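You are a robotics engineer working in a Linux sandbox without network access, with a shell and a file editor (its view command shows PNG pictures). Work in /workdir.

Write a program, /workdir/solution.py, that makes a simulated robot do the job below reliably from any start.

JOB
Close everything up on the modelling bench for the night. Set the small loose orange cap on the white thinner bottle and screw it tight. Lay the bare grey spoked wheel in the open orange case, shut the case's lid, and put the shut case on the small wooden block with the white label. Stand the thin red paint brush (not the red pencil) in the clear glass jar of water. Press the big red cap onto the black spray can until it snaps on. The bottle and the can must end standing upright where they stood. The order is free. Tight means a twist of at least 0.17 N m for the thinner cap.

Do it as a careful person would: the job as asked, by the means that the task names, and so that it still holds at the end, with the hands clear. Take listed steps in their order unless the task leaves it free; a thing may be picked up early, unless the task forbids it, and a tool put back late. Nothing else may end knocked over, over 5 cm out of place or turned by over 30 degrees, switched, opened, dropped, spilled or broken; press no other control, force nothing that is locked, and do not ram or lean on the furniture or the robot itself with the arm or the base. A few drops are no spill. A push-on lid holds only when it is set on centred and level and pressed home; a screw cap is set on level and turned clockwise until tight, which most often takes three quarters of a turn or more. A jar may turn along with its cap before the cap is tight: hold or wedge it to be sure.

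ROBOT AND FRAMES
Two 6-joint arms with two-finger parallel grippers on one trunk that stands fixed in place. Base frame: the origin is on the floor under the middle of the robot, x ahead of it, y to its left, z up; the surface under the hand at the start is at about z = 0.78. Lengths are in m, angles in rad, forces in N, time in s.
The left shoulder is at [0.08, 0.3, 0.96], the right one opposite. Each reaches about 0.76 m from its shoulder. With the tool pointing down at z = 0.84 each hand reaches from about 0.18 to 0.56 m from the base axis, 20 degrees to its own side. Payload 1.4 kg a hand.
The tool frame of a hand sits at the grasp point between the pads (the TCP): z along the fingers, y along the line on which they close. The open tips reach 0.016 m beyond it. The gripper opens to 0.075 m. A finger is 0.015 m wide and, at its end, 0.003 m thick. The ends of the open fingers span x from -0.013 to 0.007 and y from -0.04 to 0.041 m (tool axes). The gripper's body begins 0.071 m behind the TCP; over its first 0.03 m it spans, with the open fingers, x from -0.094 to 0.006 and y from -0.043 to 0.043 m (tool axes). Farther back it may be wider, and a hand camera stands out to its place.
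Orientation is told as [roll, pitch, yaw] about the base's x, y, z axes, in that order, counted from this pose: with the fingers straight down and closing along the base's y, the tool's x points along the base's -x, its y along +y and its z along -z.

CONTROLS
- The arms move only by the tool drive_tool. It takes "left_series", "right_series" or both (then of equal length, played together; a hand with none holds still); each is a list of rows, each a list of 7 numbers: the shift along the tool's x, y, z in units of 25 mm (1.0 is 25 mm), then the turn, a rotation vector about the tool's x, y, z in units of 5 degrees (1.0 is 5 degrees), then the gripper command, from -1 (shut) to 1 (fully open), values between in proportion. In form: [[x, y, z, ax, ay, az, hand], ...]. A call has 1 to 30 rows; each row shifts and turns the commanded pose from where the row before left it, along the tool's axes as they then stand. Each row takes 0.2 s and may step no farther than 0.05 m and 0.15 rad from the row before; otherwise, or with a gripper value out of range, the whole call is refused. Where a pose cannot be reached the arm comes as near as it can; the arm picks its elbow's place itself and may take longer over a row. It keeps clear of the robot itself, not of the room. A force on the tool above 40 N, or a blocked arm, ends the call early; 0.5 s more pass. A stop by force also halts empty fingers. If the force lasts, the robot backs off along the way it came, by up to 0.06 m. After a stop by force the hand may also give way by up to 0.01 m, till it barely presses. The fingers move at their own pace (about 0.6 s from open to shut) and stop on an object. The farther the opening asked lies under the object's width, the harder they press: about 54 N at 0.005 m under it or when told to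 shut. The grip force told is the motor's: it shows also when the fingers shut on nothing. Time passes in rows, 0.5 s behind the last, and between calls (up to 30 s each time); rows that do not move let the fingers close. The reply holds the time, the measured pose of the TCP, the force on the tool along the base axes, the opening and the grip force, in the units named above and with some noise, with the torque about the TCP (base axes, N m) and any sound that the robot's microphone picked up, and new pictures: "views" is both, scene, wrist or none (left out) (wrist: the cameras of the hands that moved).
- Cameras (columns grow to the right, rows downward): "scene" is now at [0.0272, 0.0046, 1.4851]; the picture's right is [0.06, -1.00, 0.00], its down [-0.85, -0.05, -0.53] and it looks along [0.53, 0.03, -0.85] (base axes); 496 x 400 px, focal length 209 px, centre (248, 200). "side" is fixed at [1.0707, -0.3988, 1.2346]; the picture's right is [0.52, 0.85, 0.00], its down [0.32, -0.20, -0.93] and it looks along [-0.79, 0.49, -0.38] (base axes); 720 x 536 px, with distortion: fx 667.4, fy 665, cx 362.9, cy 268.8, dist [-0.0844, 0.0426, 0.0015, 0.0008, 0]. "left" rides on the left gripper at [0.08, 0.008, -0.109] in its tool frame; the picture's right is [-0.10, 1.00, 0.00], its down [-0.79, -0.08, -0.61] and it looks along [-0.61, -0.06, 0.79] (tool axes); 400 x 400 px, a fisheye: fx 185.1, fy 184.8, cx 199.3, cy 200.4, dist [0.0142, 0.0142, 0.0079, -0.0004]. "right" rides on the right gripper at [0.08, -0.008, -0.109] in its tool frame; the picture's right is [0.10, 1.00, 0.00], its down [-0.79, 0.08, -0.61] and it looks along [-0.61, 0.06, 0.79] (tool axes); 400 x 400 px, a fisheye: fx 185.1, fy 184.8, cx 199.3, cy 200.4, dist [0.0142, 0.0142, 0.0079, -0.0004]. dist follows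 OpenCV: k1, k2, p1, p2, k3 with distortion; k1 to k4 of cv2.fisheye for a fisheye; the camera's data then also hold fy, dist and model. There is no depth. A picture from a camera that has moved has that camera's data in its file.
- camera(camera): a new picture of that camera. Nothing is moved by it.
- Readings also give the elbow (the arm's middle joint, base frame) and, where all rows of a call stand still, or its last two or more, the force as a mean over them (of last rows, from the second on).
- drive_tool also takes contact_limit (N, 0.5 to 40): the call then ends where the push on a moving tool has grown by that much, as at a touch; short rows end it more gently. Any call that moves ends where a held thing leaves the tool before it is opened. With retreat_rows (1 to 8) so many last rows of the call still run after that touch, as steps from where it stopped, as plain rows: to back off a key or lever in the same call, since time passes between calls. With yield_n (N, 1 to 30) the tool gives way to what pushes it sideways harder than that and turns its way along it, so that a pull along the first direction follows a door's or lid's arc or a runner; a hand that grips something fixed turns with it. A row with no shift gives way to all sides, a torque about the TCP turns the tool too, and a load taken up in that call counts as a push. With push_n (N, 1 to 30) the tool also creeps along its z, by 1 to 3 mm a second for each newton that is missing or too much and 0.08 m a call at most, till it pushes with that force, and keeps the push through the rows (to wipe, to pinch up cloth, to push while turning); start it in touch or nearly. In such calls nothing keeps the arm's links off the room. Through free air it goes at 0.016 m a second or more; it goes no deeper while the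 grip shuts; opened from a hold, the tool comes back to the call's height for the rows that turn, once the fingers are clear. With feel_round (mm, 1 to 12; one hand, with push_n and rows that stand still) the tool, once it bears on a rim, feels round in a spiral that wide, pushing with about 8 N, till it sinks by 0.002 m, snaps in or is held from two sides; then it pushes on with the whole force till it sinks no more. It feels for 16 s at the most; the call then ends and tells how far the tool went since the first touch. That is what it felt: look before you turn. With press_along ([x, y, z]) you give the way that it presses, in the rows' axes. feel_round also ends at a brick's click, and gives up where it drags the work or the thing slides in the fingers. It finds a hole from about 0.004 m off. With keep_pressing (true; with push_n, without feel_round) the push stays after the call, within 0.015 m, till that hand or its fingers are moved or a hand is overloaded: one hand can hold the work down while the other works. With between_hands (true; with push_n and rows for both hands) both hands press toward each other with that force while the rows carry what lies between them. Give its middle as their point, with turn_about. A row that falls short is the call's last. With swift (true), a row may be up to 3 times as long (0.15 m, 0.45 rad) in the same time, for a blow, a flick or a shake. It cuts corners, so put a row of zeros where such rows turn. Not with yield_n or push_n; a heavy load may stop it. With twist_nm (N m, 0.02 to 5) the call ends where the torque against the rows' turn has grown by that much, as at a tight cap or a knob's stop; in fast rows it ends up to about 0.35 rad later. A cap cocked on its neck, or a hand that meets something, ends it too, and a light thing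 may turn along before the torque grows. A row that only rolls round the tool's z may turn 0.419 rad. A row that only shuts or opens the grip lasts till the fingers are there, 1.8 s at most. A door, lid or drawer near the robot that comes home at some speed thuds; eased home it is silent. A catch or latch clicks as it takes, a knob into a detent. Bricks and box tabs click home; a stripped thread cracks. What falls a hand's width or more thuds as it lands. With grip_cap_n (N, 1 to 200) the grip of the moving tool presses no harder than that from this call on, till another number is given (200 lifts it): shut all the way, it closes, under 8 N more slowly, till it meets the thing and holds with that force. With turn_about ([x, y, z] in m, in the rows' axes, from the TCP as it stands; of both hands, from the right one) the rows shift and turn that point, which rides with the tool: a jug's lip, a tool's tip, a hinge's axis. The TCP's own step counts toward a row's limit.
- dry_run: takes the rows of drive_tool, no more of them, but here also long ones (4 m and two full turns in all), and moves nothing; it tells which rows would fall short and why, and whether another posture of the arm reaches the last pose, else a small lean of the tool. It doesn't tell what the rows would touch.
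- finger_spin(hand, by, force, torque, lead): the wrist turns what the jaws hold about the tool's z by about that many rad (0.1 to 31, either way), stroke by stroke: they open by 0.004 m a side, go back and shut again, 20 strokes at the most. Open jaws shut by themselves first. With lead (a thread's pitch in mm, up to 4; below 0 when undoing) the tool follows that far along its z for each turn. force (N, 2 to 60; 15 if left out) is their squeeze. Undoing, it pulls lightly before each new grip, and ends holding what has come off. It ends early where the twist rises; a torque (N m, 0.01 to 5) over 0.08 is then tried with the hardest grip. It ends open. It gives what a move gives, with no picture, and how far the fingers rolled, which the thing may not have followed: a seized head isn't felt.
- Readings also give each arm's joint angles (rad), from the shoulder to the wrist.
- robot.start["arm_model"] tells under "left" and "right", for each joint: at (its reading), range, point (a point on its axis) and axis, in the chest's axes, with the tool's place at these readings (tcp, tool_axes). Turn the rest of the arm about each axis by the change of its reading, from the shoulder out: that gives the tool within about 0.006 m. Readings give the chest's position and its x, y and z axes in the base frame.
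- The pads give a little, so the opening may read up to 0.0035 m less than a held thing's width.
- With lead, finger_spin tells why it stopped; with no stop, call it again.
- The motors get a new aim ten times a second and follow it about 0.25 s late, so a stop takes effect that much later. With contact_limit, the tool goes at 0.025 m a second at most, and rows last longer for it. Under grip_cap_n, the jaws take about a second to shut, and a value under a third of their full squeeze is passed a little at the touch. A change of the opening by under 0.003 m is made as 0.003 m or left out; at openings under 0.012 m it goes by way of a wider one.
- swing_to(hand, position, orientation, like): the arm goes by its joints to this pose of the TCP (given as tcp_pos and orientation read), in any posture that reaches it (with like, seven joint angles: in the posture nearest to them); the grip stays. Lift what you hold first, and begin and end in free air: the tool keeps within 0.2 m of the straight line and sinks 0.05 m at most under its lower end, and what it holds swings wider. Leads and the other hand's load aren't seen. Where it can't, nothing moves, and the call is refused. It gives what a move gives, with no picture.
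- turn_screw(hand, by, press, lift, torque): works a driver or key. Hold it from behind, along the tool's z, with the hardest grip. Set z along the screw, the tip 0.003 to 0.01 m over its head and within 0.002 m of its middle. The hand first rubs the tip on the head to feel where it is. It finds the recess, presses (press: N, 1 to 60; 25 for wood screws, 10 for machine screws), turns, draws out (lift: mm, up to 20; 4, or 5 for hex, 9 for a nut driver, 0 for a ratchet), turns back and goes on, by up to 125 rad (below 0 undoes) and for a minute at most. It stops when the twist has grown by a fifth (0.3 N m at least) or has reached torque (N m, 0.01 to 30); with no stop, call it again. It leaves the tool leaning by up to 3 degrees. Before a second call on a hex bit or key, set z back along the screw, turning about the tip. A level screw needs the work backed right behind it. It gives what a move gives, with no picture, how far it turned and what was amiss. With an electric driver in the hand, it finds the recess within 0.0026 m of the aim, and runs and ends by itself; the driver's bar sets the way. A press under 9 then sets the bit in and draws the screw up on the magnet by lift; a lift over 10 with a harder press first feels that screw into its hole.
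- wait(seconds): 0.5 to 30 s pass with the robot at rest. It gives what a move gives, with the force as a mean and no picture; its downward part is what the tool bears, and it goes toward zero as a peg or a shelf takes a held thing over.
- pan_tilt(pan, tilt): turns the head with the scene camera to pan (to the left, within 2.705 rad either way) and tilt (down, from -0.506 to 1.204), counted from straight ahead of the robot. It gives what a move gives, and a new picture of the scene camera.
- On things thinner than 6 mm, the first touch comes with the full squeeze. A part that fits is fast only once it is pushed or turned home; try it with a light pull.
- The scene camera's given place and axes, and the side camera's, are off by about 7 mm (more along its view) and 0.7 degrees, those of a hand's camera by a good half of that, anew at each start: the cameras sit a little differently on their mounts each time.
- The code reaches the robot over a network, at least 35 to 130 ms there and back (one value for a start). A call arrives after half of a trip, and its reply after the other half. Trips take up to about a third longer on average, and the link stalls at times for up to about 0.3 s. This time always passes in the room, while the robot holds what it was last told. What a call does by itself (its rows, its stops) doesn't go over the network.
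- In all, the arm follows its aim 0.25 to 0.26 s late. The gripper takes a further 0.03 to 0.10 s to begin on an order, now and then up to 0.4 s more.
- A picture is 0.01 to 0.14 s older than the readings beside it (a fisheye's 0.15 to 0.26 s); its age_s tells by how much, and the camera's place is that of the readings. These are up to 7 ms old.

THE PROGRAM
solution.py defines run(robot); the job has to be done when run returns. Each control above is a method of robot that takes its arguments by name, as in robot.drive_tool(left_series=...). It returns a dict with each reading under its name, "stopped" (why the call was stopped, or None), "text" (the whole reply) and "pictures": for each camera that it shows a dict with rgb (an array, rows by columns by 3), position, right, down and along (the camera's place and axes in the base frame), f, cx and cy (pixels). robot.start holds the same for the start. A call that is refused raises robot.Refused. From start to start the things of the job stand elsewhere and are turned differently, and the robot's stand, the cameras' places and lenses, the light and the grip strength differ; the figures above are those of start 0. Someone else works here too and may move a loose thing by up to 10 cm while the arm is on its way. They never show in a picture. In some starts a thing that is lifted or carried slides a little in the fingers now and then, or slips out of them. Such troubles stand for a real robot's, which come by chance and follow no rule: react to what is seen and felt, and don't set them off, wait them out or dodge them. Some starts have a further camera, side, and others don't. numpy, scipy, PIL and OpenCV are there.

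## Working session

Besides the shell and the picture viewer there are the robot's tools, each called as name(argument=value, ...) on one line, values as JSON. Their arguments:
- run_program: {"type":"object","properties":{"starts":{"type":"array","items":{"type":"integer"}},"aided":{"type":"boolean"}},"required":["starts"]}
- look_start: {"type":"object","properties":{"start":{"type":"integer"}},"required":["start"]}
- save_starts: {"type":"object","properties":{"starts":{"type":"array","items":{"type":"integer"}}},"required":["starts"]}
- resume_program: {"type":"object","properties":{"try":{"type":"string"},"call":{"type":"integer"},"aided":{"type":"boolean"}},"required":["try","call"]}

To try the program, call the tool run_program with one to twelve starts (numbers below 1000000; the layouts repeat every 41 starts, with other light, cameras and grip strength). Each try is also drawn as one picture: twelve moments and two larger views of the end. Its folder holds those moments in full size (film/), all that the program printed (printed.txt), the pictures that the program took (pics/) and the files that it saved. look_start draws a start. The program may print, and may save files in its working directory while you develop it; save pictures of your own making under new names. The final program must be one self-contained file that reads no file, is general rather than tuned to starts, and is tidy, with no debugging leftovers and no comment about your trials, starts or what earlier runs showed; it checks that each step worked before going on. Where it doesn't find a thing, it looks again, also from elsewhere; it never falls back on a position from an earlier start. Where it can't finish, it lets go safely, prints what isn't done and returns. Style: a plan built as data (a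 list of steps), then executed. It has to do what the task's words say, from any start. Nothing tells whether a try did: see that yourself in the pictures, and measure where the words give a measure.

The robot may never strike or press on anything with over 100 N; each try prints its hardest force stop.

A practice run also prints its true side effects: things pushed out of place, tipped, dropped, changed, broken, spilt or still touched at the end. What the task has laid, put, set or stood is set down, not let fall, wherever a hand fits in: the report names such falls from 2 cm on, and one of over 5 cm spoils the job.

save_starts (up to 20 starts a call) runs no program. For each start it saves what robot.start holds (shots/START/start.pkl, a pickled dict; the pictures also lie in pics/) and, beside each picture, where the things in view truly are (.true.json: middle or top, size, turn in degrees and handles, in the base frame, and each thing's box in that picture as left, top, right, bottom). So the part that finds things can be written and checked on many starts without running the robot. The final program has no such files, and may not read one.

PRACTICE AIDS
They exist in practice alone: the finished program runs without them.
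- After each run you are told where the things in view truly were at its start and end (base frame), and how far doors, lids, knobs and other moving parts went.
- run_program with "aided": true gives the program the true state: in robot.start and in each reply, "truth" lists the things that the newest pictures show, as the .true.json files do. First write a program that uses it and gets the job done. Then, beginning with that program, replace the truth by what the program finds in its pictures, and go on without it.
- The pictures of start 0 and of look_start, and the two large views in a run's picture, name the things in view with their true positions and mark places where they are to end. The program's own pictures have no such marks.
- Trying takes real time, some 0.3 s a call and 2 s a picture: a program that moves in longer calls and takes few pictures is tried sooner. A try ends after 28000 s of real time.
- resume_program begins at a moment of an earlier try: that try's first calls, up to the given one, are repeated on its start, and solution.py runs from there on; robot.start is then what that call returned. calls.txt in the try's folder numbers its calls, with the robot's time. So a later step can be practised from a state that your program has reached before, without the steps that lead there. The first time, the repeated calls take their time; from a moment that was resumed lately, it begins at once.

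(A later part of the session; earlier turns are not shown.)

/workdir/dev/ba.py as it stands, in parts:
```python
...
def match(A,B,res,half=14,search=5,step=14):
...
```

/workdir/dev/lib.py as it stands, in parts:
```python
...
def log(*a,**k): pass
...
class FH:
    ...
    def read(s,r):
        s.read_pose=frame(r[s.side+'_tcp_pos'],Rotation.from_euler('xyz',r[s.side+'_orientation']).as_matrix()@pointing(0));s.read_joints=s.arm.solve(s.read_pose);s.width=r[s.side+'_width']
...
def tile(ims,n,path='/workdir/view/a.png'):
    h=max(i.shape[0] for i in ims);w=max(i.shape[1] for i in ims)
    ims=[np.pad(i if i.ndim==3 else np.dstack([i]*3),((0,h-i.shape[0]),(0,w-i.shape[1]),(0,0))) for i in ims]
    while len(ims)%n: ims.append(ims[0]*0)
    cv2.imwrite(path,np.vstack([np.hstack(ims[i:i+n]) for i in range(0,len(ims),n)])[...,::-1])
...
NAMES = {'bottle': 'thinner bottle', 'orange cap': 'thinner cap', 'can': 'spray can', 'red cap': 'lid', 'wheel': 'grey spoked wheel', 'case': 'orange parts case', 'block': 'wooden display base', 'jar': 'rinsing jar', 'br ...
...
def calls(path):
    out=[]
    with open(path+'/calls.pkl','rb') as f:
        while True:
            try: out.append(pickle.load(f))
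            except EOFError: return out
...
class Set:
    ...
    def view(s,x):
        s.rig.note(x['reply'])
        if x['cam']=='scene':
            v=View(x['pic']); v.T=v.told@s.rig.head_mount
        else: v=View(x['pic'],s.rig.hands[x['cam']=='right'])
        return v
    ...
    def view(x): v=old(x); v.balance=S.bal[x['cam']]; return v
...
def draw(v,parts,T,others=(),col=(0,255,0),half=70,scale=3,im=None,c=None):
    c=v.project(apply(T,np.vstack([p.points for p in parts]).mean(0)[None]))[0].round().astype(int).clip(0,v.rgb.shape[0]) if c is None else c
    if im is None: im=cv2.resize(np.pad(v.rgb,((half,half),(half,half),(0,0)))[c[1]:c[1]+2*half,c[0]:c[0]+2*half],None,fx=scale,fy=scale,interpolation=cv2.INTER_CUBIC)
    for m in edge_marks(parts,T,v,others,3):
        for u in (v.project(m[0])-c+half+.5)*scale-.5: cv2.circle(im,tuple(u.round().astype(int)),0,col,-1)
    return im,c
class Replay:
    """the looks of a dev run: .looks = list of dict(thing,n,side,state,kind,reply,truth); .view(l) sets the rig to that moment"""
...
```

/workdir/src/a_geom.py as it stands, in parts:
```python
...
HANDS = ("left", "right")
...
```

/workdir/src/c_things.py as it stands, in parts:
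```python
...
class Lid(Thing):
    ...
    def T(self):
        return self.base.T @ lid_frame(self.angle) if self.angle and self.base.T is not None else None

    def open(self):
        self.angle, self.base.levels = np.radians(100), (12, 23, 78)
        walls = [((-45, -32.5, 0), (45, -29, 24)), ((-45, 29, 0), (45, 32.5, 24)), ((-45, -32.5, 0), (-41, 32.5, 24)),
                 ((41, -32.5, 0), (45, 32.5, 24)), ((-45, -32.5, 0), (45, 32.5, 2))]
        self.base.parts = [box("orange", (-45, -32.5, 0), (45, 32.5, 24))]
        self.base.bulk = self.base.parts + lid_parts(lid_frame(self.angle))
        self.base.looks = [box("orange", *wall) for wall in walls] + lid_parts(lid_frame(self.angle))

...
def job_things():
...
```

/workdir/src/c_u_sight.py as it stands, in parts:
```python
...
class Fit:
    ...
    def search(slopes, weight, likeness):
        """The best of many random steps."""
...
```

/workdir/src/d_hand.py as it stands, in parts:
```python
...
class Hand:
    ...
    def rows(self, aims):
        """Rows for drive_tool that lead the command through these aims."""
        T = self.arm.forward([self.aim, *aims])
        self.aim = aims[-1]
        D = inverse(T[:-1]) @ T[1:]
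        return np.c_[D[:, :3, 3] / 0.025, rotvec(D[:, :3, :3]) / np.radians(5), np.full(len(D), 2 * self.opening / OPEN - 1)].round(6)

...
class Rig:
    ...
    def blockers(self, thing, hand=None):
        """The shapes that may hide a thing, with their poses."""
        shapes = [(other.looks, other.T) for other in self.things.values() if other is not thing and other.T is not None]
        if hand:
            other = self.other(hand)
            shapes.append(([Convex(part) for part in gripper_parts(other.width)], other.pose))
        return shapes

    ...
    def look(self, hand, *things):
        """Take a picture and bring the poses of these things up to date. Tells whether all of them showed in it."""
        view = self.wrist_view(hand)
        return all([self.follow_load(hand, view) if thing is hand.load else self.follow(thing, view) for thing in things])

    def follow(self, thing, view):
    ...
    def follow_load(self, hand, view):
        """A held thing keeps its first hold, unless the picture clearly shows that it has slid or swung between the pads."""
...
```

run_program(starts=[41,47,56,63,70,77,53,59], aided=true)

```text
start 41: the program ran to its end; ended at 463 s after 247 calls; force stops 0; side effects: none; picture: runs/024_start41/film.png
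truly, at the start (base frame, m): thinner bottle middle [0.43, -0.235, 0.838], turned -108.0 degrees; grey spoked wheel middle [0.316, -0.145, 0.787], turned 50.0 degrees; parts case top [0.351, -0.018, 0.782], turned 118.0 degrees; parts case lid middle [0.314, -0.037, 0.839], turned to 100.0 degrees (shut 0.0, open 115.0); orange parts case middle [0.351, -0.018, 0.792], turned 118.0 degrees; wooden display base middle [0.512, -0.01, 0.789], turned 168.0 degrees; red paint brush middle [0.327, 0.291, 0.783], turned 131.0 degrees; rinsing jar middle [0.679, 0.144, 0.822], turned -11.0 degrees; spray can middle [0.538, 0.139, 0.869], turned 18.0 degrees; thinner cap middle [0.51, -0.22, 0.787], turned -90.0 degrees; lid middle [0.55, 0.26, 0.806], turned -90.0 degrees; timer dial middle [0.625, -0.335, 0.828], turned to 0.0 degrees (shut 0.0, open 355.0); kitchen timer middle [0.625, -0.335, 0.797], turned -90.0 degrees; steel parts dish middle [0.645, -0.455, 0.801], turned -90.0 degrees; black computer mouse middle [0.68, -0.219, 0.801], turned -87.0 degrees; right mouse button middle [0.706, -0.235, 0.81], turned to -0.0 degrees (shut 0.0, open 2.0)
truly, at the end (base frame, m): thinner bottle middle [0.43, -0.236, 0.838], turned -108.0 degrees; grey spoked wheel middle [0.516, -0.008, 0.805], turned 176.0 degrees; parts case top [0.516, -0.01, 0.798], turned 168.0 degrees; parts case lid middle [0.517, -0.009, 0.822], turned to 0.1 degrees (shut 0.0, open 115.0); orange parts case middle [0.516, -0.01, 0.808], turned 168.0 degrees; wooden display base middle [0.512, -0.01, 0.789], turned 168.0 degrees; red paint brush middle [0.693, 0.129, 0.857], turned 133.0 degrees; rinsing jar middle [0.679, 0.144, 0.822], turned -11.0 degrees; spray can middle [0.538, 0.139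, 0.869], turned 18.0 degrees; instruction sheet middle [0.41, -0.62, 0.78], its own corners [[0.317, -0.775, 0.78], [0.524, -0.76, 0.78], [0.503, -0.465, 0.78], [0.296, -0.48, 0.781]], 100% lying open; thinner cap middle [0.43, -0.236, 0.892], turned -120.0 degrees; tweezer leg middle [0.587, -0.659, 0.784], turned to -0.0 degrees (shut 0.0, open 6.0); wooden stirrer middle [0.607, 0.605, 0.781], turned -88.0 degrees
truly, parts that move: parts case lid turns from 0 (shut) to 115 (open) degrees: 100 at the start, -0 to 100 on the way, 0.1 at the end; timer dial turns from 0 (shut) to 355 (open) degrees: 0 at the start, 0 to 0 on the way, 0 at the end; right mouse button turns from 0 (shut) to 2 (open) degrees: -0 at the start, -0 to -0 on the way, -0 at the end; left mouse button turns from 0 (shut) to 2 (open) degrees: -0 at the start, -0 to -0 on the way, -0 at the end; tweezer leg turns from 0 (shut) to 6 (open) degrees: -0 at the start, -0 to -0 on the way, -0 at the end; scroll wheel turns from 0 (shut) to 360 (open) degrees: 0 at the start, 0 to 0 on the way, 0 at the end; lamp head turns from -25 (shut) to 45 (open) degrees: 0 at the start, 0 to 0 on the way, 0 at the end

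start 47: the program ran to its end; ended at 300 s after 134 calls; force stops 0; side effects: case was dropped, not set down; orange parts case was let fall 10 cm into its place; picture: runs/024_start47/film.png
truly, at the start (base frame, m): thinner bottle middle [0.408, -0.1, 0.838], turned 137.0 degrees; grey spoked wheel middle [0.282, -0.145, 0.787], turned -119.0 degrees; parts case top [0.376, 0.034, 0.782], turned 88.0 degrees; parts case lid middle [0.335, 0.036, 0.839], turned to 100.0 degrees (shut 0.0, open 115.0); orange parts case middle [0.376, 0.034, 0.792], turned 88.0 degrees; wooden display base middle [0.525, -0.04, 0.789], turned 0.0 degrees; red paint brush middle [0.313, 0.273, 0.783], turned -164.0 degrees; rinsing jar middle [0.63, 0.039, 0.822], turned 19.0 degrees; spray can middle [0.461, 0.081, 0.869], turned -91.0 degrees; thinner cap middle [0.46, -0.27, 0.787], turned -90.0 degrees; lid middle [0.5, 0.21, 0.806], turned -90.0 degrees; timer dial middle [0.575, -0.385, 0.828], turned to 0.0 degrees (shut 0.0, open 355.0); kitchen timer middle [0.575, -0.385, 0.797], turned -90.0 degrees; black computer mouse middle [0.63, -0.269, 0.801], turned -87.0 degrees; left mouse button middle [0.653, -0.25, 0.81], turned to -0.0 degrees (shut 0.0, open 2.0); steel parts dish middle [0.595, -0.505, 0.801], turned -90.0 degrees
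truly, at the end (base frame, m): thinner bottle middle [0.408, -0.102, 0.838], turned 137.0 degrees; grey spoked wheel middle [0.282, -0.145, 0.787], turned -119.0 degrees; parts case top [0.372, 0.034, 0.782], turned 82.0 degrees; parts case lid middle [0.323, 0.041, 0.836], turned to 115.0 degrees (shut 0.0, open 115.0); orange parts case middle [0.372, 0.034, 0.792], turned 82.0 degrees; wooden display base middle [0.525, -0.04, 0.789], turned 0.0 degrees; red paint brush middle [0.313, 0.273, 0.783], turned -164.0 degrees; rinsing jar middle [0.63, 0.039, 0.822], turned 19.0 degrees; spray can middle [0.461, 0.081, 0.869], turned -91.0 degrees; thinner cap middle [0.408, -0.102, 0.895], turned 10.0 degrees; lid middle [0.5, 0.21, 0.806], turned -90.0 degrees; instruction sheet middle [0.36, -0.67, 0.78], its own corners [[0.267, -0.825, 0.78], [0.474, -0.81, 0.78], [0.453, -0.515, 0.78], [0.246, -0.53, 0.781]], 100% lying open; grey model engine middle [0.724, 0.015, 0.796], turned -88.0 degrees; left mouse button middle [0.653, -0.25, 0.81], turned to -0.0 degrees (shut 0.0, open 2.0); black computer mouse middle [0.63, -0.269, 0.801], turned -87.0 degrees; tweezer leg middle [0.537, -0.709, 0.784], turned to -0.0 degrees (shut 0.0, open 6.0)
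truly, parts that move: parts case lid turns from 0 (shut) to 115 (open) degrees: 100 at the start, 100 to 115 on the way, 115 at the end; timer dial turns from 0 (shut) to 355 (open) degrees: 0 at the start, 0 to 0 on the way, 0 at the end; left mouse button turns from 0 (shut) to 2 (open) degrees: -0 at the start, -0 to -0 on the way, -0 at the end; right mouse button turns from 0 (shut) to 2 (open) degrees: -0 at the start, -0 to -0 on the way, -0 at the end; tweezer leg turns from 0 (shut) to 6 (open) degrees: -0 at the start, -0 to -0 on the way, -0 at the end; lamp head turns from -25 (shut) to 45 (open) degrees: 0 at the start, 0 to 0 on the way, 0 at the end
Trouble in the step to lay the wheel in the case: no free way for the left arm
Trouble in the step to lay the wheel in the case: no free way for the left arm
Trouble in the step to screw the orange cap tight: no free way for the left arm
Trouble in the step to screw the orange cap tight: no free way for the left arm
Trouble in the step to press the red cap onto the can: no free way for the left arm
Trouble in the step to press the red cap onto the can: no free way for the left arm
Trouble in the step to stand the brush in the jar: no free way for the left arm
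Trouble in the step to stand the brush in the jar: no free way for the left arm
Trouble in the step to lay the wheel in the case: no free way for the left arm
Trouble in the step to lay the wheel in the case: no free way for the left arm
Trouble in the step to screw the orange cap tight: no free way for the left arm
Trouble in the step to screw the orange cap tight: no free way for the left arm
Trouble in the step to press the red cap onto the can: no free way for the left arm
Trouble in the step to press the red cap onto the can: no free way for the left arm
Trouble in the step to stand the brush in the jar: no free way for the left arm
Trouble in the step to stand the brush in the jar: no free way for the left arm
Trouble in the step to lay the wheel in the case: no free way for the left arm
Trouble in the step to screw the orange cap tight: no free way for the left arm
Trouble in the step to press the red cap onto the can: no free way for the left arm
Trouble in the step to stand the brush in the jar: no free way for the left arm
Not done: lay the wheel in the case
Not done: shut the case
Not done: put the case on the block
Not done: screw the orange cap tight
Not done: press the red cap onto the can
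Not done: stand the brush in the jar

start 56: the program ran to its end; ended at 482 s after 247 calls; force stops 0; side effects: none; picture: runs/024_start56/film.png
truly, at the start (base frame, m): thinner bottle middle [0.394, -0.104, 0.838], turned -180.0 degrees; grey spoked wheel middle [0.259, -0.25, 0.787], turned -101.0 degrees; parts case top [0.238, 0.108, 0.782], turned 57.0 degrees; parts case lid middle [0.203, 0.13, 0.839], turned to 100.0 degrees (shut 0.0, open 115.0); orange parts case middle [0.238, 0.108, 0.792], turned 57.0 degrees; wooden display base middle [0.407, 0.025, 0.789], turned -94.0 degrees; red paint brush middle [0.315, 0.298, 0.783], turned 71.0 degrees; rinsing jar middle [0.589, 0.072, 0.822], turned 32.0 degrees; spray can middle [0.377, 0.158, 0.869], turned -104.0 degrees; lid middle [0.45, 0.26, 0.806], turned -90.0 degrees; thinner cap middle [0.41, -0.22, 0.787], turned -90.0 degrees; timer dial middle [0.525, -0.335, 0.828], turned to 0.0 degrees (shut 0.0, open 355.0); kitchen timer middle [0.525, -0.335, 0.797], turned -90.0 degrees; black computer mouse middle [0.58, -0.219, 0.801], turned -87.0 degrees; right mouse button middle [0.606, -0.235, 0.81], turned to -0.0 degrees (shut 0.0, open 2.0); steel parts dish middle [0.545, -0.455, 0.801], turned -90.0 degrees
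truly, at the end (base frame, m): thinner bottle middle [0.399, -0.104, 0.838], turned 179.0 degrees; grey spoked wheel middle [0.4, 0.027, 0.806], turned -79.0 degrees; parts case top [0.415, 0.024, 0.799], turned 176.0 degrees; parts case lid middle [0.415, 0.025, 0.822], turned to -0.0 degrees (shut 0.0, open 115.0); orange parts case middle [0.415, 0.024, 0.809], turned 176.0 degrees; wooden display base middle [0.407, 0.025, 0.789], turned -94.0 degrees; red paint brush middle [0.588, 0.051, 0.856], turned 98.0 degrees; rinsing jar middle [0.589, 0.072, 0.822], turned 32.0 degrees; spray can middle [0.377, 0.151, 0.869], turned -103.0 degrees; instruction sheet middle [0.31, -0.62, 0.78], its own corners [[0.217, -0.775, 0.78], [0.424, -0.76, 0.78], [0.403, -0.465, 0.78], [0.196, -0.48, 0.781]], 100% lying open; tweezer leg middle [0.487, -0.659, 0.784], turned to -0.0 degrees (shut 0.0, open 6.0); wooden stirrer middle [0.507, 0.605, 0.781], turned -88.0 degrees; steel tweezers middle [0.493, -0.667, 0.784], turned -90.0 degrees; yellow paint brush middle [0.542, 0.591, 0.782], turned -96.0 degrees; pencil middle [0.55, -0.575, 0.784], turned -2.0 degrees; steel parts dish middle [0.545, -0.455, 0.801], turned -90.0 degrees
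truly, parts that move: parts case lid turns from 0 (shut) to 115 (open) degrees: 100 at the start, -0 to 100.2 on the way, -0 at the end; timer dial turns from 0 (shut) to 355 (open) degrees: 0 at the start, 0 to 0 on the way, 0 at the end; right mouse button turns from 0 (shut) to 2 (open) degrees: -0 at the start, -0 to -0 on the way, -0 at the end; left mouse button turns from 0 (shut) to 2 (open) degrees: -0 at the start, -0 to -0 on the way, -0 at the end; scroll wheel turns from 0 (shut) to 360 (open) degrees: 0 at the start, 0 to 0 on the way, 0 at the end; tweezer leg turns from 0 (shut) to 6 (open) degrees: -0 at the start, -0 to -0 on the way, -0 at the end; lamp head turns from -25 (shut) to 45 (open) degrees: 0 at the start, 0 to 0 on the way, 0 at the end

start 63: the program ran to its end; ended at 552 s after 328 calls; force stops 0; side effects: none; picture: runs/024_start63/film.png
truly, at the start (base frame, m): thinner bottle middle [0.382, -0.255, 0.838], turned 83.0 degrees; grey spoked wheel middle [0.288, -0.145, 0.787], turned -129.0 degrees; parts case top [0.381, -0.035, 0.782], turned 145.0 degrees; parts case lid middle [0.358, -0.069, 0.839], turned to 100.0 degrees (shut 0.0, open 115.0); orange parts case middle [0.381, -0.035, 0.792], turned 145.0 degrees; wooden display base middle [0.514, 0.01, 0.789], turned -168.0 degrees; red paint brush middle [0.313, 0.175, 0.783], turned 13.0 degrees; rinsing jar middle [0.649, 0.132, 0.822], turned 162.0 degrees; spray can middle [0.463, 0.141, 0.869], turned -179.0 degrees; lid middle [0.5, 0.26, 0.806], turned -90.0 degrees; thinner cap middle [0.46, -0.22, 0.787], turned -90.0 degrees; timer dial middle [0.575, -0.335, 0.828], turned to 0.0 degrees (shut 0.0, open 355.0); kitchen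 timer middle [0.575, -0.335, 0.797], turned -90.0 degrees; narrow sprue middle [0.698, 0.257, 0.787], turned -90.0 degrees; steel parts dish middle [0.595, -0.455, 0.801], turned -90.0 degrees; black computer mouse middle [0.63, -0.219, 0.801], turned -87.0 degrees
truly, at the end (base frame, m): thinner bottle middle [0.385, -0.258, 0.838], turned 76.0 degrees; grey spoked wheel middle [0.516, 0.01, 0.805], turned 13.0 degrees; parts case top [0.516, 0.01, 0.798], turned -168.0 degrees; parts case lid middle [0.516, 0.012, 0.822], turned to 0.4 degrees (shut 0.0, open 115.0); orange parts case middle [0.516, 0.01, 0.808], turned -168.0 degrees; wooden display base middle [0.514, 0.01, 0.789], turned -168.0 degrees; red paint brush middle [0.667, 0.122, 0.856], turned 150.0 degrees; rinsing jar middle [0.649, 0.132, 0.822], turned 162.0 degrees; spray can middle [0.466, 0.14, 0.869], turned -179.0 degrees; instruction sheet middle [0.36, -0.62, 0.78], its own corners [[0.267, -0.775, 0.78], [0.474, -0.76, 0.78], [0.453, -0.465, 0.78], [0.246, -0.48, 0.781]], 100% lying open; thinner cap middle [0.385, -0.258, 0.892], turned 23.0 degrees; tweezer leg middle [0.537, -0.659, 0.784], turned to -0.0 degrees (shut 0.0, open 6.0); steel tweezers middle [0.543, -0.667, 0.784], turned -90.0 degrees; wooden stirrer middle [0.557, 0.605, 0.781], turned -88.0 degrees; pencil middle [0.6, -0.575, 0.784], turned -2.0 degrees; yellow paint brush middle [0.592, 0.591, 0.782], turned -96.0 degrees
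truly, parts that move: parts case lid turns from 0 (shut) to 115 (open) degrees: 100 at the start, -0 to 100 on the way, 0.4 at the end; timer dial turns from 0 (shut) to 355 (open) degrees: 0 at the start, 0 to 0 on the way, 0 at the end; right mouse button turns from 0 (shut) to 2 (open) degrees: -0 at the start, -0 to -0 on the way, -0 at the end; left mouse button turns from 0 (shut) to 2 (open) degrees: -0 at the start, -0 to -0 on the way, -0 at the end; tweezer leg turns from 0 (shut) to 6 (open) degrees: -0 at the start, -0 to -0 on the way, -0 at the end; scroll wheel turns from 0 (shut) to 360 (open) degrees: 0 at the start, 0 to 0 on the way, 0 at the end; lamp head turns from -25 (shut) to 45 (open) degrees: 0 at the start, 0 to 0 on the way, 0 at the end

start 70: the program ran to its end; ended at 502 s after 268 calls; force stops 0; side effects: none; picture: runs/024_start70/film.png
truly, at the start (base frame, m): thinner bottle middle [0.428, -0.094, 0.838], turned -168.0 degrees; grey spoked wheel middle [0.294, -0.133, 0.787], turned 157.0 degrees; parts case top [0.252, -0.009, 0.782], turned -67.0 degrees; parts case lid middle [0.29, 0.007, 0.839], turned to 100.0 degrees (shut 0.0, open 115.0); orange parts case middle [0.252, -0.009, 0.792], turned -67.0 degrees; wooden display base middle [0.461, 0.074, 0.789], turned -8.0 degrees; red paint brush middle [0.319, 0.284, 0.783], turned -6.0 degrees; rinsing jar middle [0.588, 0.093, 0.822], turned 59.0 degrees; spray can middle [0.347, 0.111, 0.869], turned -74.0 degrees; lid middle [0.45, 0.26, 0.806], turned -90.0 degrees; thinner cap middle [0.41, -0.22, 0.787], turned -90.0 degrees; timer dial middle [0.525, -0.335, 0.828], turned to 0.0 degrees (shut 0.0, open 355.0); kitchen timer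 middle [0.525, -0.335, 0.797], turned -90.0 degrees; black computer mouse middle [0.58, -0.219, 0.801], turned -87.0 degrees; right mouse button middle [0.606, -0.235, 0.81], turned to -0.0 degrees (shut 0.0, open 2.0); steel parts dish middle [0.545, -0.455, 0.801], turned -90.0 degrees
truly, at the end (base frame, m): thinner bottle middle [0.429, -0.097, 0.838], turned -168.0 degrees; grey spoked wheel middle [0.461, 0.089, 0.806], turned 31.0 degrees; parts case top [0.461, 0.074, 0.799], turned -97.0 degrees; parts case lid middle [0.46, 0.074, 0.822], turned to -0.0 degrees (shut 0.0, open 115.0); orange parts case middle [0.461, 0.074, 0.809], turned -97.0 degrees; wooden display base middle [0.461, 0.074, 0.789], turned -8.0 degrees; red paint brush middle [0.607, 0.086, 0.856], turned 161.0 degrees; rinsing jar middle [0.588, 0.093, 0.822], turned 59.0 degrees; spray can middle [0.347, 0.112, 0.869], turned -73.0 degrees; instruction sheet middle [0.31, -0.62, 0.78], its own corners [[0.217, -0.775, 0.78], [0.424, -0.76, 0.78], [0.403, -0.465, 0.78], [0.196, -0.48, 0.781]], 100% lying open; wooden stirrer middle [0.507, 0.605, 0.781], turned -88.0 degrees; tweezer leg middle [0.487, -0.659, 0.784], turned to -0.0 degrees (shut 0.0, open 6.0); steel tweezers middle [0.493, -0.667, 0.784], turned -90.0 degrees; yellow paint brush middle [0.542, 0.591, 0.782], turned -96.0 degrees; pencil middle [0.55, -0.575, 0.784], turned -2.0 degrees; blue paint brush middle [0.581, 0.615, 0.783], turned -85.0 degrees
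truly, parts that move: parts case lid turns from 0 (shut) to 115 (open) degrees: 100 at the start, 0 to 100 on the way, -0 at the end; timer dial turns from 0 (shut) to 355 (open) degrees: 0 at the start, 0 to 0 on the way, 0 at the end; right mouse button turns from 0 (shut) to 2 (open) degrees: -0 at the start, -0 to -0 on the way, -0 at the end; left mouse button turns from 0 (shut) to 2 (open) degrees: -0 at the start, -0 to -0 on the way, -0 at the end; tweezer leg turns from 0 (shut) to 6 (open) degrees: -0 at the start, -0 to -0 on the way, -0 at the end; lamp head turns from -25 (shut) to 45 (open) degrees: 0 at the start, 0 to 0 on the way, 0 at the end

start 77: the program ran to its end; ended at 482 s after 268 calls; force stops 0; side effects: none; picture: runs/024_start77/film.png
truly, at the start (base frame, m): thinner bottle middle [0.539, -0.21, 0.838], turned -143.0 degrees; grey spoked wheel middle [0.429, -0.3, 0.787], turned 134.0 degrees; parts case top [0.323, -0.072, 0.782], turned 27.0 degrees; parts case lid middle [0.304, -0.035, 0.839], turned to 100.0 degrees (shut 0.0, open 115.0); orange parts case middle [0.323, -0.072, 0.792], turned 27.0 degrees; wooden display base middle [0.556, -0.088, 0.789], turned -95.0 degrees; red paint brush middle [0.317, 0.123, 0.783], turned -119.0 degrees; rinsing jar middle [0.66, 0.15, 0.822], turned -90.0 degrees; spray can middle [0.46, 0.23, 0.869], turned -178.0 degrees; thinner cap middle [0.51, -0.27, 0.787], turned -90.0 degrees; timer dial middle [0.625, -0.385, 0.828], turned to 0.0 degrees (shut 0.0, open 355.0); kitchen timer middle [0.625, -0.385, 0.797], turned -90.0 degrees; lid middle [0.55, 0.21, 0.806], turned -90.0 degrees; black computer mouse middle [0.68, -0.269, 0.801], turned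 -87.0 degrees; right mouse button middle [0.706, -0.285, 0.81], turned to -0.0 degrees (shut 0.0, open 2.0); left mouse button middle [0.703, -0.25, 0.81], turned to -0.0 degrees (shut 0.0, open 2.0)
truly, at the end (base frame, m): thinner bottle middle [0.543, -0.213, 0.838], turned -144.0 degrees; grey spoked wheel middle [0.555, -0.092, 0.806], turned 59.0 degrees; parts case top [0.557, -0.091, 0.799], turned -5.0 degrees; parts case lid middle [0.557, -0.092, 0.822], turned to -0.0 degrees (shut 0.0, open 115.0); orange parts case middle [0.557, -0.091, 0.809], turned -5.0 degrees; wooden display base middle [0.556, -0.088, 0.789], turned -95.0 degrees; red paint brush middle [0.677, 0.163, 0.856], turned -149.0 degrees; rinsing jar middle [0.66, 0.15, 0.822], turned -90.0 degrees; spray can middle [0.46, 0.23, 0.869], turned -178.0 degrees; instruction sheet middle [0.41, -0.67, 0.78], its own corners [[0.317, -0.825, 0.78], [0.524, -0.81, 0.78], [0.503, -0.515, 0.78], [0.296, -0.53, 0.781]], 100% lying open; lid middle [0.46, 0.23, 0.953], turned -130.0 degrees; wooden stirrer middle [0.607, 0.555, 0.781], turned -88.0 degrees; timer dial middle [0.625, -0.385, 0.828], turned to 0.0 degrees (shut 0.0, open 355.0); steel parts dish middle [0.645, -0.505, 0.801], turned -90.0 degrees
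truly, parts that move: parts case lid turns from 0 (shut) to 115 (open) degrees: 100 at the start, -0 to 100 on the way, -0 at the end; timer dial turns from 0 (shut) to 355 (open) degrees: 0 at the start, 0 to 0 on the way, 0 at the end; right mouse button turns from 0 (shut) to 2 (open) degrees: -0 at the start, -0 to -0 on the way, -0 at the end; left mouse button turns from 0 (shut) to 2 (open) degrees: -0 at the start, -0 to -0 on the way, -0 at the end; tweezer leg turns from 0 (shut) to 6 (open) degrees: -0 at the start, -0 to -0 on the way, -0 at the end; scroll wheel turns from 0 (shut) to 360 (open) degrees: 0 at the start, 0 to 0 on the way, 0 at the end; lamp head turns from -25 (shut) to 45 (open) degrees: 0 at the start, 0 to 0 on the way, 0 at the end

start 53: the program ran to its end; ended at 529 s after 283 calls; force stops 0; side effects: none; picture: runs/024_start53/film.png
truly, at the start (base frame, m): thinner bottle middle [0.461, -0.115, 0.838], turned -147.0 degrees; grey spoked wheel middle [0.347, -0.099, 0.787], turned -158.0 degrees; parts case top [0.324, -0.005, 0.782], turned 164.0 degrees; parts case lid middle [0.313, -0.045, 0.839], turned to 100.0 degrees (shut 0.0, open 115.0); orange parts case middle [0.324, -0.005, 0.792], turned 164.0 degrees; wooden display base middle [0.517, 0.03, 0.79], turned -47.0 degrees; red paint brush middle [0.301, 0.303, 0.783], turned 114.0 degrees; rinsing jar middle [0.61, 0.2, 0.822], turned -90.0 degrees; spray can middle [0.402, 0.221, 0.869], turned -88.0 degrees; lid middle [0.5, 0.26, 0.806], turned -90.0 degrees; thinner cap middle [0.46, -0.22, 0.787], turned -90.0 degrees; timer dial middle [0.575, -0.335, 0.828], turned to 0.0 degrees (shut 0.0, open 355.0); kitchen timer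 middle [0.575, -0.335, 0.797], turned -90.0 degrees; narrow sprue middle [0.698, 0.257, 0.787], turned -90.0 degrees; black computer mouse middle [0.63, -0.219, 0.801], turned -87.0 degrees; steel parts dish middle [0.595, -0.455, 0.801], turned -90.0 degrees
truly, at the end (base frame, m): thinner bottle middle [0.464, -0.119, 0.838], turned -149.0 degrees; grey spoked wheel middle [0.529, 0.026, 0.807], turned -45.0 degrees; parts case top [0.527, 0.026, 0.8], turned 134.0 degrees; parts case lid middle [0.527, 0.027, 0.823], turned to -0.0 degrees (shut 0.0, open 115.0); orange parts case middle [0.527, 0.026, 0.81], turned 134.0 degrees; wooden display base middle [0.517, 0.03, 0.79], turned -47.0 degrees; red paint brush middle [0.618, 0.181, 0.856], turned 118.0 degrees; rinsing jar middle [0.61, 0.2, 0.822], turned -90.0 degrees; spray can middle [0.405, 0.22, 0.869], turned -88.0 degrees; instruction sheet middle [0.36, -0.62, 0.78], its own corners [[0.267, -0.775, 0.78], [0.474, -0.76, 0.78], [0.453, -0.465, 0.78], [0.246, -0.48, 0.781]], 100% lying open; tweezer leg middle [0.537, -0.659, 0.784], turned to -0.0 degrees (shut 0.0, open 6.0); wooden stirrer middle [0.557, 0.605, 0.781], turned -88.0 degrees; steel tweezers middle [0.543, -0.667, 0.784], turned -90.0 degrees; lid middle [0.405, 0.22, 0.953], turned -10.0 degrees; yellow paint brush middle [0.592, 0.591, 0.782], turned -96.0 degrees; pencil middle [0.6, -0.575, 0.784], turned -2.0 degrees
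truly, parts that move: parts case lid turns from 0 (shut) to 115 (open) degrees: 100 at the start, -0 to 100.1 on the way, -0 at the end; timer dial turns from 0 (shut) to 355 (open) degrees: 0 at the start, 0 to 0 on the way, 0 at the end; lamp head turns from -25 (shut) to 45 (open) degrees: 0 at the start, 0 to 0 on the way, 0 at the end; left mouse button turns from 0 (shut) to 2 (open) degrees: -0 at the start, -0 to -0 on the way, -0 at the end; right mouse button turns from 0 (shut) to 2 (open) degrees: -0 at the start, -0 to -0 on the way, -0 at the end; tweezer leg turns from 0 (shut) to 6 (open) degrees: -0 at the start, -0 to -0 on the way, -0 at the end; nipper handle turns from 0 (shut) to 18 (open) degrees: -0 at the start, -0 to -0 on the way, -0 at the end

start 59: the program ran to its end; ended at 524 s after 295 calls; force stops 0; side effects: none; picture: runs/024_start59/film.png
truly, at the start (base frame, m): thinner bottle middle [0.484, -0.28, 0.838], turned 63.0 degrees; grey spoked wheel middle [0.289, -0.132, 0.787], turned -48.0 degrees; parts case top [0.34, -0.027, 0.782], turned 154.0 degrees; parts case lid middle [0.322, -0.064, 0.839], turned to 100.0 degrees (shut 0.0, open 115.0); orange parts case middle [0.34, -0.027, 0.792], turned 154.0 degrees; wooden display base middle [0.523, -0.093, 0.789], turned 6.0 degrees; red paint brush middle [0.272, 0.269, 0.783], turned -110.0 degrees; rinsing jar middle [0.678, 0.164, 0.822], turned -74.0 degrees; spray can middle [0.417, 0.209, 0.869], turned -97.0 degrees; lid middle [0.5, 0.26, 0.806], turned -90.0 degrees; instruction sheet middle [0.36, -0.62, 0.78], its own corners [[0.267, -0.775, 0.78], [0.474, -0.76, 0.78], [0.453, -0.465, 0.78], [0.246, -0.48, 0.781]], 100%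 lying open; tweezer leg middle [0.537, -0.659, 0.784], turned to -0.0 degrees (shut 0.0, open 6.0); steel tweezers middle [0.543, -0.667, 0.784], turned -90.0 degrees; pencil middle [0.6, -0.575, 0.784], turned -2.0 degrees; steel parts dish middle [0.595, -0.455, 0.801], turned -90.0 degrees; timer dial middle [0.575, -0.335, 0.828], turned to 0.0 degrees (shut 0.0, open 355.0)
truly, at the end (base frame, m): thinner bottle middle [0.486, -0.289, 0.838], turned 67.0 degrees; grey spoked wheel middle [0.525, -0.095, 0.806], turned 38.0 degrees; parts case top [0.523, -0.094, 0.799], turned 95.0 degrees; parts case lid middle [0.525, -0.094, 0.822], turned to -0.0 degrees (shut 0.0, open 115.0); orange parts case middle [0.523, -0.094, 0.809], turned 95.0 degrees; wooden display base middle [0.523, -0.093, 0.789], turned 6.0 degrees; red paint brush middle [0.692, 0.149, 0.856], turned 132.0 degrees; rinsing jar middle [0.678, 0.164, 0.822], turned -74.0 degrees; spray can middle [0.417, 0.209, 0.869], turned -96.0 degrees; instruction sheet middle [0.36, -0.62, 0.78], its own corners [[0.267, -0.775, 0.78], [0.474, -0.76, 0.78], [0.453, -0.465, 0.78], [0.246, -0.48, 0.781]], 100% lying open; tweezer leg middle [0.537, -0.659, 0.784], turned to -0.0 degrees (shut 0.0, open 6.0); steel tweezers middle [0.543, -0.667, 0.784], turned -90.0 degrees; wooden stirrer middle [0.557, 0.605, 0.781], turned -88.0 degrees; thinner cap middle [0.486, -0.289, 0.892], turned -150.0 degrees; lid middle [0.417, 0.209, 0.953], turned -9.0 degrees; yellow paint brush middle [0.592, 0.591, 0.782], turned -96.0 degrees
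truly, parts that move: parts case lid turns from 0 (shut) to 115 (open) degrees: 100 at the start, -0 to 100.6 on the way, -0 at the end; tweezer leg turns from 0 (shut) to 6 (open) degrees: -0 at the start, -0 to -0 on the way, -0 at the end; timer dial turns from 0 (shut) to 355 (open) degrees: 0 at the start, 0 to 0 on the way, 0 at the end; right mouse button turns from 0 (shut) to 2 (open) degrees: -0 at the start, -0 to -0 on the way, -0 at the end; left mouse button turns from 0 (shut) to 2 (open) degrees: -0 at the start, -0 to -0 on the way, -0 at the end; scroll wheel turns from 0 (shut) to 360 (open) degrees: 0 at the start, 0 to 0 on the way, 0 at the end; lamp head turns from -25 (shut) to 45 (open) degrees: 0 at the start, 0 to 0 on the way, 0 at the end
```

```bash
cd /workdir; cat > dev/sum.py <<'EOF'
exec(open('/workdir/dev/lib.py').read())
import re
PL={t.name:t.plain for t in job_things().values() if t.looks}
for d in sorted(glob.glob('/workdir/runs/%s_start*'%sys.argv[1])):
    txt=open(d+'/log.txt').read(); C=calls(d); T={}; T0={}; ev=[]; prev={}
    for name,k,r,tag in C:
        if name=='follow': continue
        for t in r.get('truth') or []:
            T[t['name']]=t; T0.setdefault(t['name'],t)
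            if t['name'] in NAMES.values() and 't' in r:
                p=np.array(t['centre']); w=min(np.linalg.norm(np.array(r[h+'_tcp_pos'])-p) for h in HANDS)
                if t['name'] in prev and np.linalg.norm(p-prev[t['name']])>0.02 and abs(p[2]-T0[t['name']]['centre'][2])<0.002 and abs(prev[t['name']][2]-p[2])<0.002: ev.append('%s moved %.0f @t%.0f'%(t['name'][:12],np.linalg.norm(p-prev[t['name']])*1e3,r['t']))
                prev[t['name']]=p
    g=lambda n: np.array(T[NAMES[n]]['centre']); mv=lambda n: np.linalg.norm(g(n)-T0[NAMES[n]]['centre'])*1e3
    tw=[round(float(np.mean(eval(','.join(m.split())))),2) for m in re.findall(r'twist \[([^\]]*)\]',txt)]
    low={}
    for held,n,s,L in re.findall(r'= (held|) (\D+?) (?:e\[|at \[).*?sup ([\d.]+)/(\d+)',txt):
        if int(L)>=40: low[held[:1]+n]=min(low.get(held[:1]+n,9),float(s)/PL[n])
    F=max((np.linalg.norm(r[h+'_force']),i) for i,(nm,k,r,tg) in enumerate([c for c in C if c[0]!='follow']) if 'left_force' in r for h in HANDS)
    print(d.split('/')[-1],'cap z%.0f red z%.0f bottle %.0f can %.0f blk %.0f jar %.0f'%(g('orange cap')[2]*1e3,g('red cap')[2]*1e3,mv('bottle'),mv('can'),mv('block'),mv('jar')),'tw',tw[-4:],len(tw),'gap',[round(float(x),1) for x in re.findall(r'lid gap (\S+)',txt)],'lid',re.findall(r'open lid (\S+)/',txt)[-1:],'brush',re.findall(r'standing brush (\S+)',txt),'Fmax %.0f#%d'%F,{k:round(v,2) for k,v in low.items() if v<0.8},*ev,*re.findall(r'TROUBLE.*|CRASH|STOP (?!.*torque).{0,60}',txt)[:4],sep=' ')
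EOF
python3 dev/sum.py 024; sed -n '/lay the wheel/,$p' runs/024_start47/log.txt | cut -c1-170 | head -48
```

```text
024_start41 cap z892 red z953 bottle 1 can 0 blk 0 jar 0 tw [0.29, 0.48] 2 gap [0.9] lid ['0.12'] brush ['0.67'] Fmax 15#215 {'orange cap': 0.78, 'jar': 0.73}
024_start47 cap z895 red z806 bottle 2 can 0 blk 0 jar 0 tw [] 0 gap [] lid [] brush [] Fmax 12#54 {} TROUBLE no free way for the left arm TROUBLE no free way for the left arm TROUBLE no free way for the left arm TROUBLE no free way for the left arm
024_start53 cap z892 red z953 bottle 5 can 3 blk 0 jar 0 tw [0.27, 0.45] 2 gap [0.1] lid ['0.08'] brush ['0.91'] Fmax 13#114 {'orange cap': 0.73, 'hwheel': 0.77} STOP row 4 (left): the arm was blocked;  snap 
024_start56 cap z892 red z953 bottle 5 can 7 blk 0 jar 0 tw [0.29, 0.52] 2 gap [-3.7] lid ['0.30'] brush ['0.67'] Fmax 18#216 {'orange cap': 0.64, 'brush': 0.13, 'jar': 0.6} red paint br moved 51 @t418
024_start59 cap z892 red z953 bottle 9 can 0 blk 0 jar 0 tw [0.23, 0.28, 0.33, 0.52] 4 gap [0.1] lid ['0.08'] brush ['0.67'] Fmax 14#217 {} thinner bott moved 91 @t279 STOP row 4 (left): the arm was blocked;  snap 
024_start63 cap z892 red z953 bottle 4 can 3 blk 0 jar 0 tw [0.22, 0.29, 0.34, 0.42] 4 gap [0.5] lid ['0.08'] brush ['0.84'] Fmax 16#260 {'hwheel': 0.68} STOP row 4 (left): the arm was blocked;  snap 
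024_start70 cap z892 red z953 bottle 3 can 1 blk 0 jar 0 tw [0.32, 0.48] 2 gap [-0.5] lid ['0.14'] brush ['0.86'] Fmax 13#221 {'orange cap': 0.56}
024_start77 cap z892 red z953 bottle 5 can 0 blk 0 jar 0 tw [0.3, 0.48] 2 gap [-3.9] lid ['0.09'] brush ['0.83'] Fmax 14#211 {'orange cap': 0.78} thinner bott moved 116 @t253 thinner bott moved 118 @t347
===== lay the wheel in the case
plan wheel 8.90 left q [-64.  43.  88.  22.   1.   6.] [-45.  29. 110.  19. -18. -39.]
plan case 2.56 left q [-41.  54.  64.  59.  -1. -38.] [-45.  12. 133.  32.  -1.  66.]
plan case 2.56 left q [-41.  54.  64.  59.  -1. -38.] [-45.  12. 133.  32.  -1.  66.]
  #39 t109  l n17 p[ 435  320 1122] F[-8  1 -7] w25.2 g0   
  #40 t113  l n17 p[383 -21 862] F[-1  0  1] w25.2 g0   
  #41 t114  l n2 p[383 -20 862] F[-1  1  1] w25.2 g0   pic
      =  case e[ 1 -5 -1] yaw-0 tilt0/0 sup 0.72/976 
  #42 t116  l n4 p[388 -20 838] F[-1  0  2] w25.2 g0   
  #43 t117  l n2 p[386 -22 836] F[ 3 -3  1] w25.2 g0   
  #44 t118  l n2 p[386 -21 836] F[ 1 -1  0] w25.2 g0   pic
      =  case e[ 0 -6  0] yaw-0 tilt0/0 sup 0.73/1080 
  #45 t119  l n4 p[387 -24 812] F[ 4 -3  2] w25.2 g0   
  #46 t120  l n2 p[386 -23 810] F[0 0 2] w25.2 g0   
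  #47 t121  l n2 p[385 -21 808] F[ 3 -3  0] w25.2 g0   
  #48 t122  l n2 p[385 -21 808] F[ 3 -3  1] w25.2 g0   pic
      =  case e[ 1 -4 -1] yaw0 tilt0/0 sup 0.67/1027 
  #49 t124  l n3 p[384 -20 807] F[ 3 -4  1] w1.0 g54   
  #50 t125  l n4 p[384 -20 817] F[ 2 -1 -2] w1.0 g53   
  #51 t126  l n2 p[384 -20 817] F[ 1 -1 -2] w1.0 g53   pic
      = held case e[ 1 -4  1] yaw0 tilt1/1 sup 0.68/959 0.68/960 
  #52 t128  l n3 p[385 -20 847] F[-4  4 -3] w1.0 g53   
TROUBLE no free way for the left arm
  #53 t129  l n2 p[386 -20 847] F[-1  0 -2] w1.0 g53   
  #54 t131  l n7 p[386 -21 898] F[-9  8 -2] w1.0 g52   
  #55 t133  l n2 p[387 -21 898] F[0 0 0] w1.0 g53   
  #56 t134  l n3 p[387 -22 914] F[ 0  0 -1] w1.0 g53   
  #57 t136  l n2 p[387 -22 914] F[-4  4 -2] w1.0 g53   
  #58 t137  l n2 p[387 -22 914] F[-4  3 -1] w1.0 g54   
===== lay the wheel in the case
plan wheel 1.99 left q [-65.  52.  69.  42.   0.   6.] [-42.  28.  84.  54. -10. -38.]
plan wheel 1.99 left q [-65.  52.  69.  42.   0.   6.] [-42.  28.  84.  54. -10. -38.]
TROUBLE no free way for the left arm
  #59 t143  l n2 p[388 -22 916] F[-4  3 -1] w74.5 g0  thud 
  #60 t144  l n2 p[388 -22 916] F[ 1 -1  1] w74.5 g0   
  #61 t146  l n2 p[388 -22 916] F[ 1 -1  1] w74.5 g0   
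  #62 t147  l n2 p[388 -22 916] F[ 1 -1  1] w74.5 g0   
===== screw the orange cap tight
screw plan 3.22 350.0 [-0.06 -0.01  0.01] lean -13.0
TROUBLE no free way for the left arm
  #63 t152  l n2 p[388 -22 916] F[ 1 -1  1] w74.5 g0   
  #64 t153  l n2 p[388 -22 916] F[ 1 -1  1] w74.5 g0   
  #65 t154  l n2 p[388 -22 916] F[1 0 1] w74.5 g0   
  #66 t156  l n2 p[388 -22 916] F[ 0 -1  1] w74.5 g0   
===== screw the orange cap tight
screw plan 3.23 350.0 [-0.06 -0.01  0.01] lean -13.0
TROUBLE no free way for the left arm
  #67 t160  l n2 p[388 -22 915] F[1 0 1] w74.5 g0   
```

```bash
cd /workdir; cat > dev/t39.py <<'EOF'
exec(open('/workdir/dev/lib.py').read())
import re
# t39 batch n: the n looks with the lowest support (share of plain), drawn
PL={t.name:t.plain for t in job_things().values() if t.looks}; rows=[]
for d in sorted(glob.glob('/workdir/runs/%s_start*'%sys.argv[1])):
    n=0; seen=set(); rr=[]
    for line in open(d+'/log.txt'):
        m=re.match(r'  #(\d+)',line)
        if m: n=int(m[1])
        m=re.search(r'= (held|) (\D+?) (?:e\[|at \[).*?sup ([\d.]+)/(\d+)',line)
        if m and int(m[4])>=40: rr.append((float(m[3])/PL[m[2]],d.split('/')[-1],n,m[2],line.strip()))
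    for r in sorted(rr):
        if r[3] not in seen: seen.add(r[3]); rows.append(r)
ims=[]
for ratio,run,n,name,line in sorted(rows)[:int(sys.argv[2])]:
    R=Replay(run); l=[l for l in R.looks if l['n']==n and l['thing']==name][0]; v=R.view(l); rig=R.rig; th=rig.things[name]; before=th.T
    try: rig.follow_load(v.hand,v) if l['kind']=='follow_load' else rig.follow(th,v)
    except Trouble as e: print(e)
    oth=rig.blockers(th,v.hand); half=50 if name=='orange cap' else 100
    im,c=draw(v,th.looks,before,oth,(0,0,255),half=half,scale=200//half)
    im,c=draw(v,th.looks,th.T,oth,(0,255,0),half=half,scale=200//half,im=im,c=c)
    cv2.putText(im,'%s #%d %.2f'%(run[4:],n,ratio),(4,16),0,.5,(255,255,0)); ims.append(im); print(run,n,line)
tile(ims,4)
EOF
python3 dev/t39.py 024 8
```

```text
024_start56 215 =  brush e[-1 -7  0] yaw-0 tilt0/30 sup 0.07/301 0.72/268 moved 53
024_start70 123 =  orange cap e[ 1 -3  3] tilt0/1 sup 0.44/42
024_start56 231 =  jar e[-2 -3 -1] tilt0/0 sup 0.27/158 0.28/126
024_start56 112 =  orange cap e[ 1 -6  2] tilt0/0 sup 0.50/50
024_start63 59 = held wheel e[ 0  7 -3] tilt1/2 sup 0.63/110 0.60/120
024_start53 136 =  orange cap e[-4  3 -1] tilt0/0 sup 0.57/49
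024_start41 231 =  jar e[ 1  1 -1] tilt0/0 sup 0.33/135 0.33/135
024_start53 61 = held wheel e[-1  8 -2] tilt4/1 sup 0.71/118 0.79/112 moved 6
```

View /workdir/view/a.png

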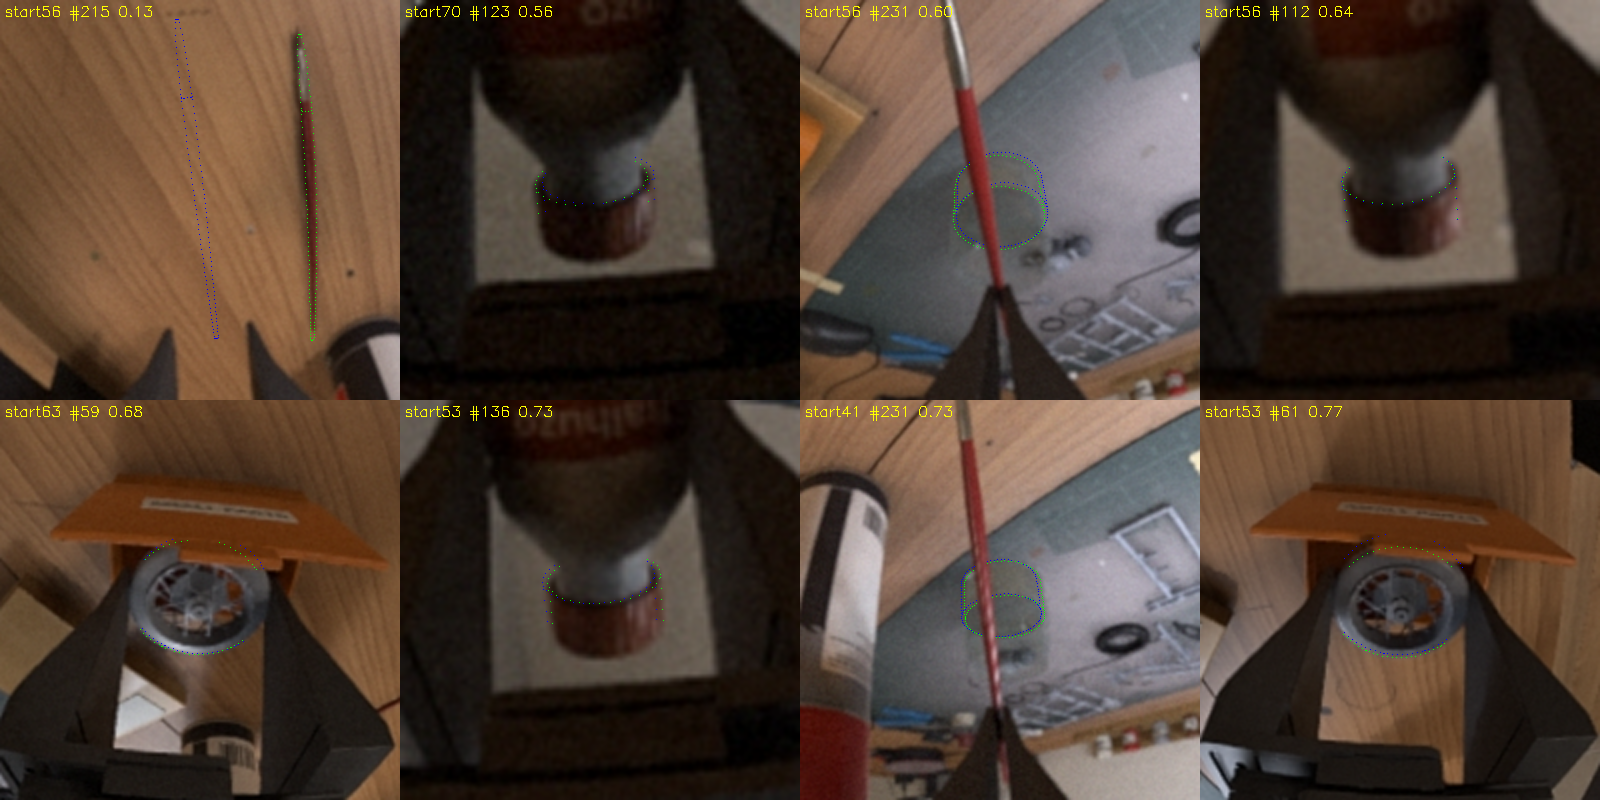

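```bash
cd /workdir; cat > dev/t40.py <<'EOF'
exec(open('/workdir/dev/lib.py').read())
import re
for run in sys.argv[1:]:
    C=[c for c in calls('/workdir/runs/'+run) if c[0]!='follow']; tot=0; last=None; out=[]
    for i,(name,k,r,tag) in enumerate(C):
        T={t['name']:t for t in r.get('truth') or []}
        if 'thinner cap' in T and 'thinner bottle' in T and 'left_width' in r and 0.038<r['left_width']<0.047:
            a=T['thinner cap']['yaw']-T['thinner bottle']['yaw']
            if last is not None: tot+=(a-last+180)%360-180
            last=a
            if r['right_width']<0.028 or out and out[-1][0]=='*': out.append('%s%d(%.2f,%.2f)'%('*'*('twist_nm' in k),-tot,r['right_torque'][2],-r['left_torque'][2]))
    print(run,' '.join(out[-22:]),'final',-tot)
EOF
python3 dev/t40.py 024_start41 024_start59 024_start63 024_start77
```

```text
024_start41 *129(0.06,-0.03) 129(0.06,-0.01) 129(-0.09,0.02) *173(0.07,0.03) 173(0.04,-0.01) 173(0.00,-0.00) *216(0.07,0.03) 216(-0.01,-0.03) 216(-0.07,-0.04) *257(0.24,0.15) 257(0.04,0.06) 258(-0.07,0.03) *269(0.06,0.04) 270(0.36,0.27) 270(0.31,0.25) 270(0.30,0.27) 270(0.31,0.28) 271(0.55,0.48) 271(0.58,0.42) 271(0.55,0.42) 271(0.53,0.41) 270(0.17,0.22) final 269.0
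024_start59 222(-0.05,0.03) *263(0.35,0.22) 262(0.09,0.05) 262(0.01,0.04) *267(-0.04,-0.03) 267(0.27,0.22) 267(0.26,0.19) 267(0.28,0.18) 267(0.26,0.23) 269(0.33,0.29) 269(0.34,0.23) 269(0.36,0.19) 269(0.36,0.19) 271(0.42,0.30) 271(0.43,0.27) 271(0.38,0.26) 271(0.42,0.24) 271(0.58,0.44) 271(0.62,0.42) 271(0.60,0.41) 271(0.59,0.44) 270(0.17,0.26) final 270.0
024_start63 219(-0.08,-0.00) *260(0.30,0.22) 259(0.04,0.06) 259(-0.02,0.06) *269(0.00,-0.01) 270(0.27,0.17) 270(0.23,0.19) 270(0.29,0.19) 270(0.22,0.18) 271(0.40,0.23) 271(0.40,0.18) 271(0.41,0.20) 271(0.40,0.18) 271(0.43,0.29) 271(0.42,0.24) 271(0.41,0.27) 271(0.42,0.30) 271(0.47,0.34) 271(0.50,0.32) 271(0.51,0.35) 271(0.49,0.36) 270(0.15,0.20) final 270.0
024_start77 *130(0.12,0.02) 130(0.04,-0.04) 129(0.00,-0.05) *173(0.09,0.05) 173(0.04,-0.00) 173(-0.02,-0.05) *217(0.05,0.03) 217(0.05,-0.01) 216(0.00,-0.02) *257(0.28,0.14) 257(0.06,0.01) 258(0.08,-0.00) *269(0.02,0.09) 271(0.36,0.26) 271(0.33,0.26) 271(0.36,0.26) 271(0.32,0.24) 271(0.58,0.40) 271(0.56,0.39) 271(0.56,0.39) 271(0.55,0.38) 270(0.17,0.24) final 270.0
```

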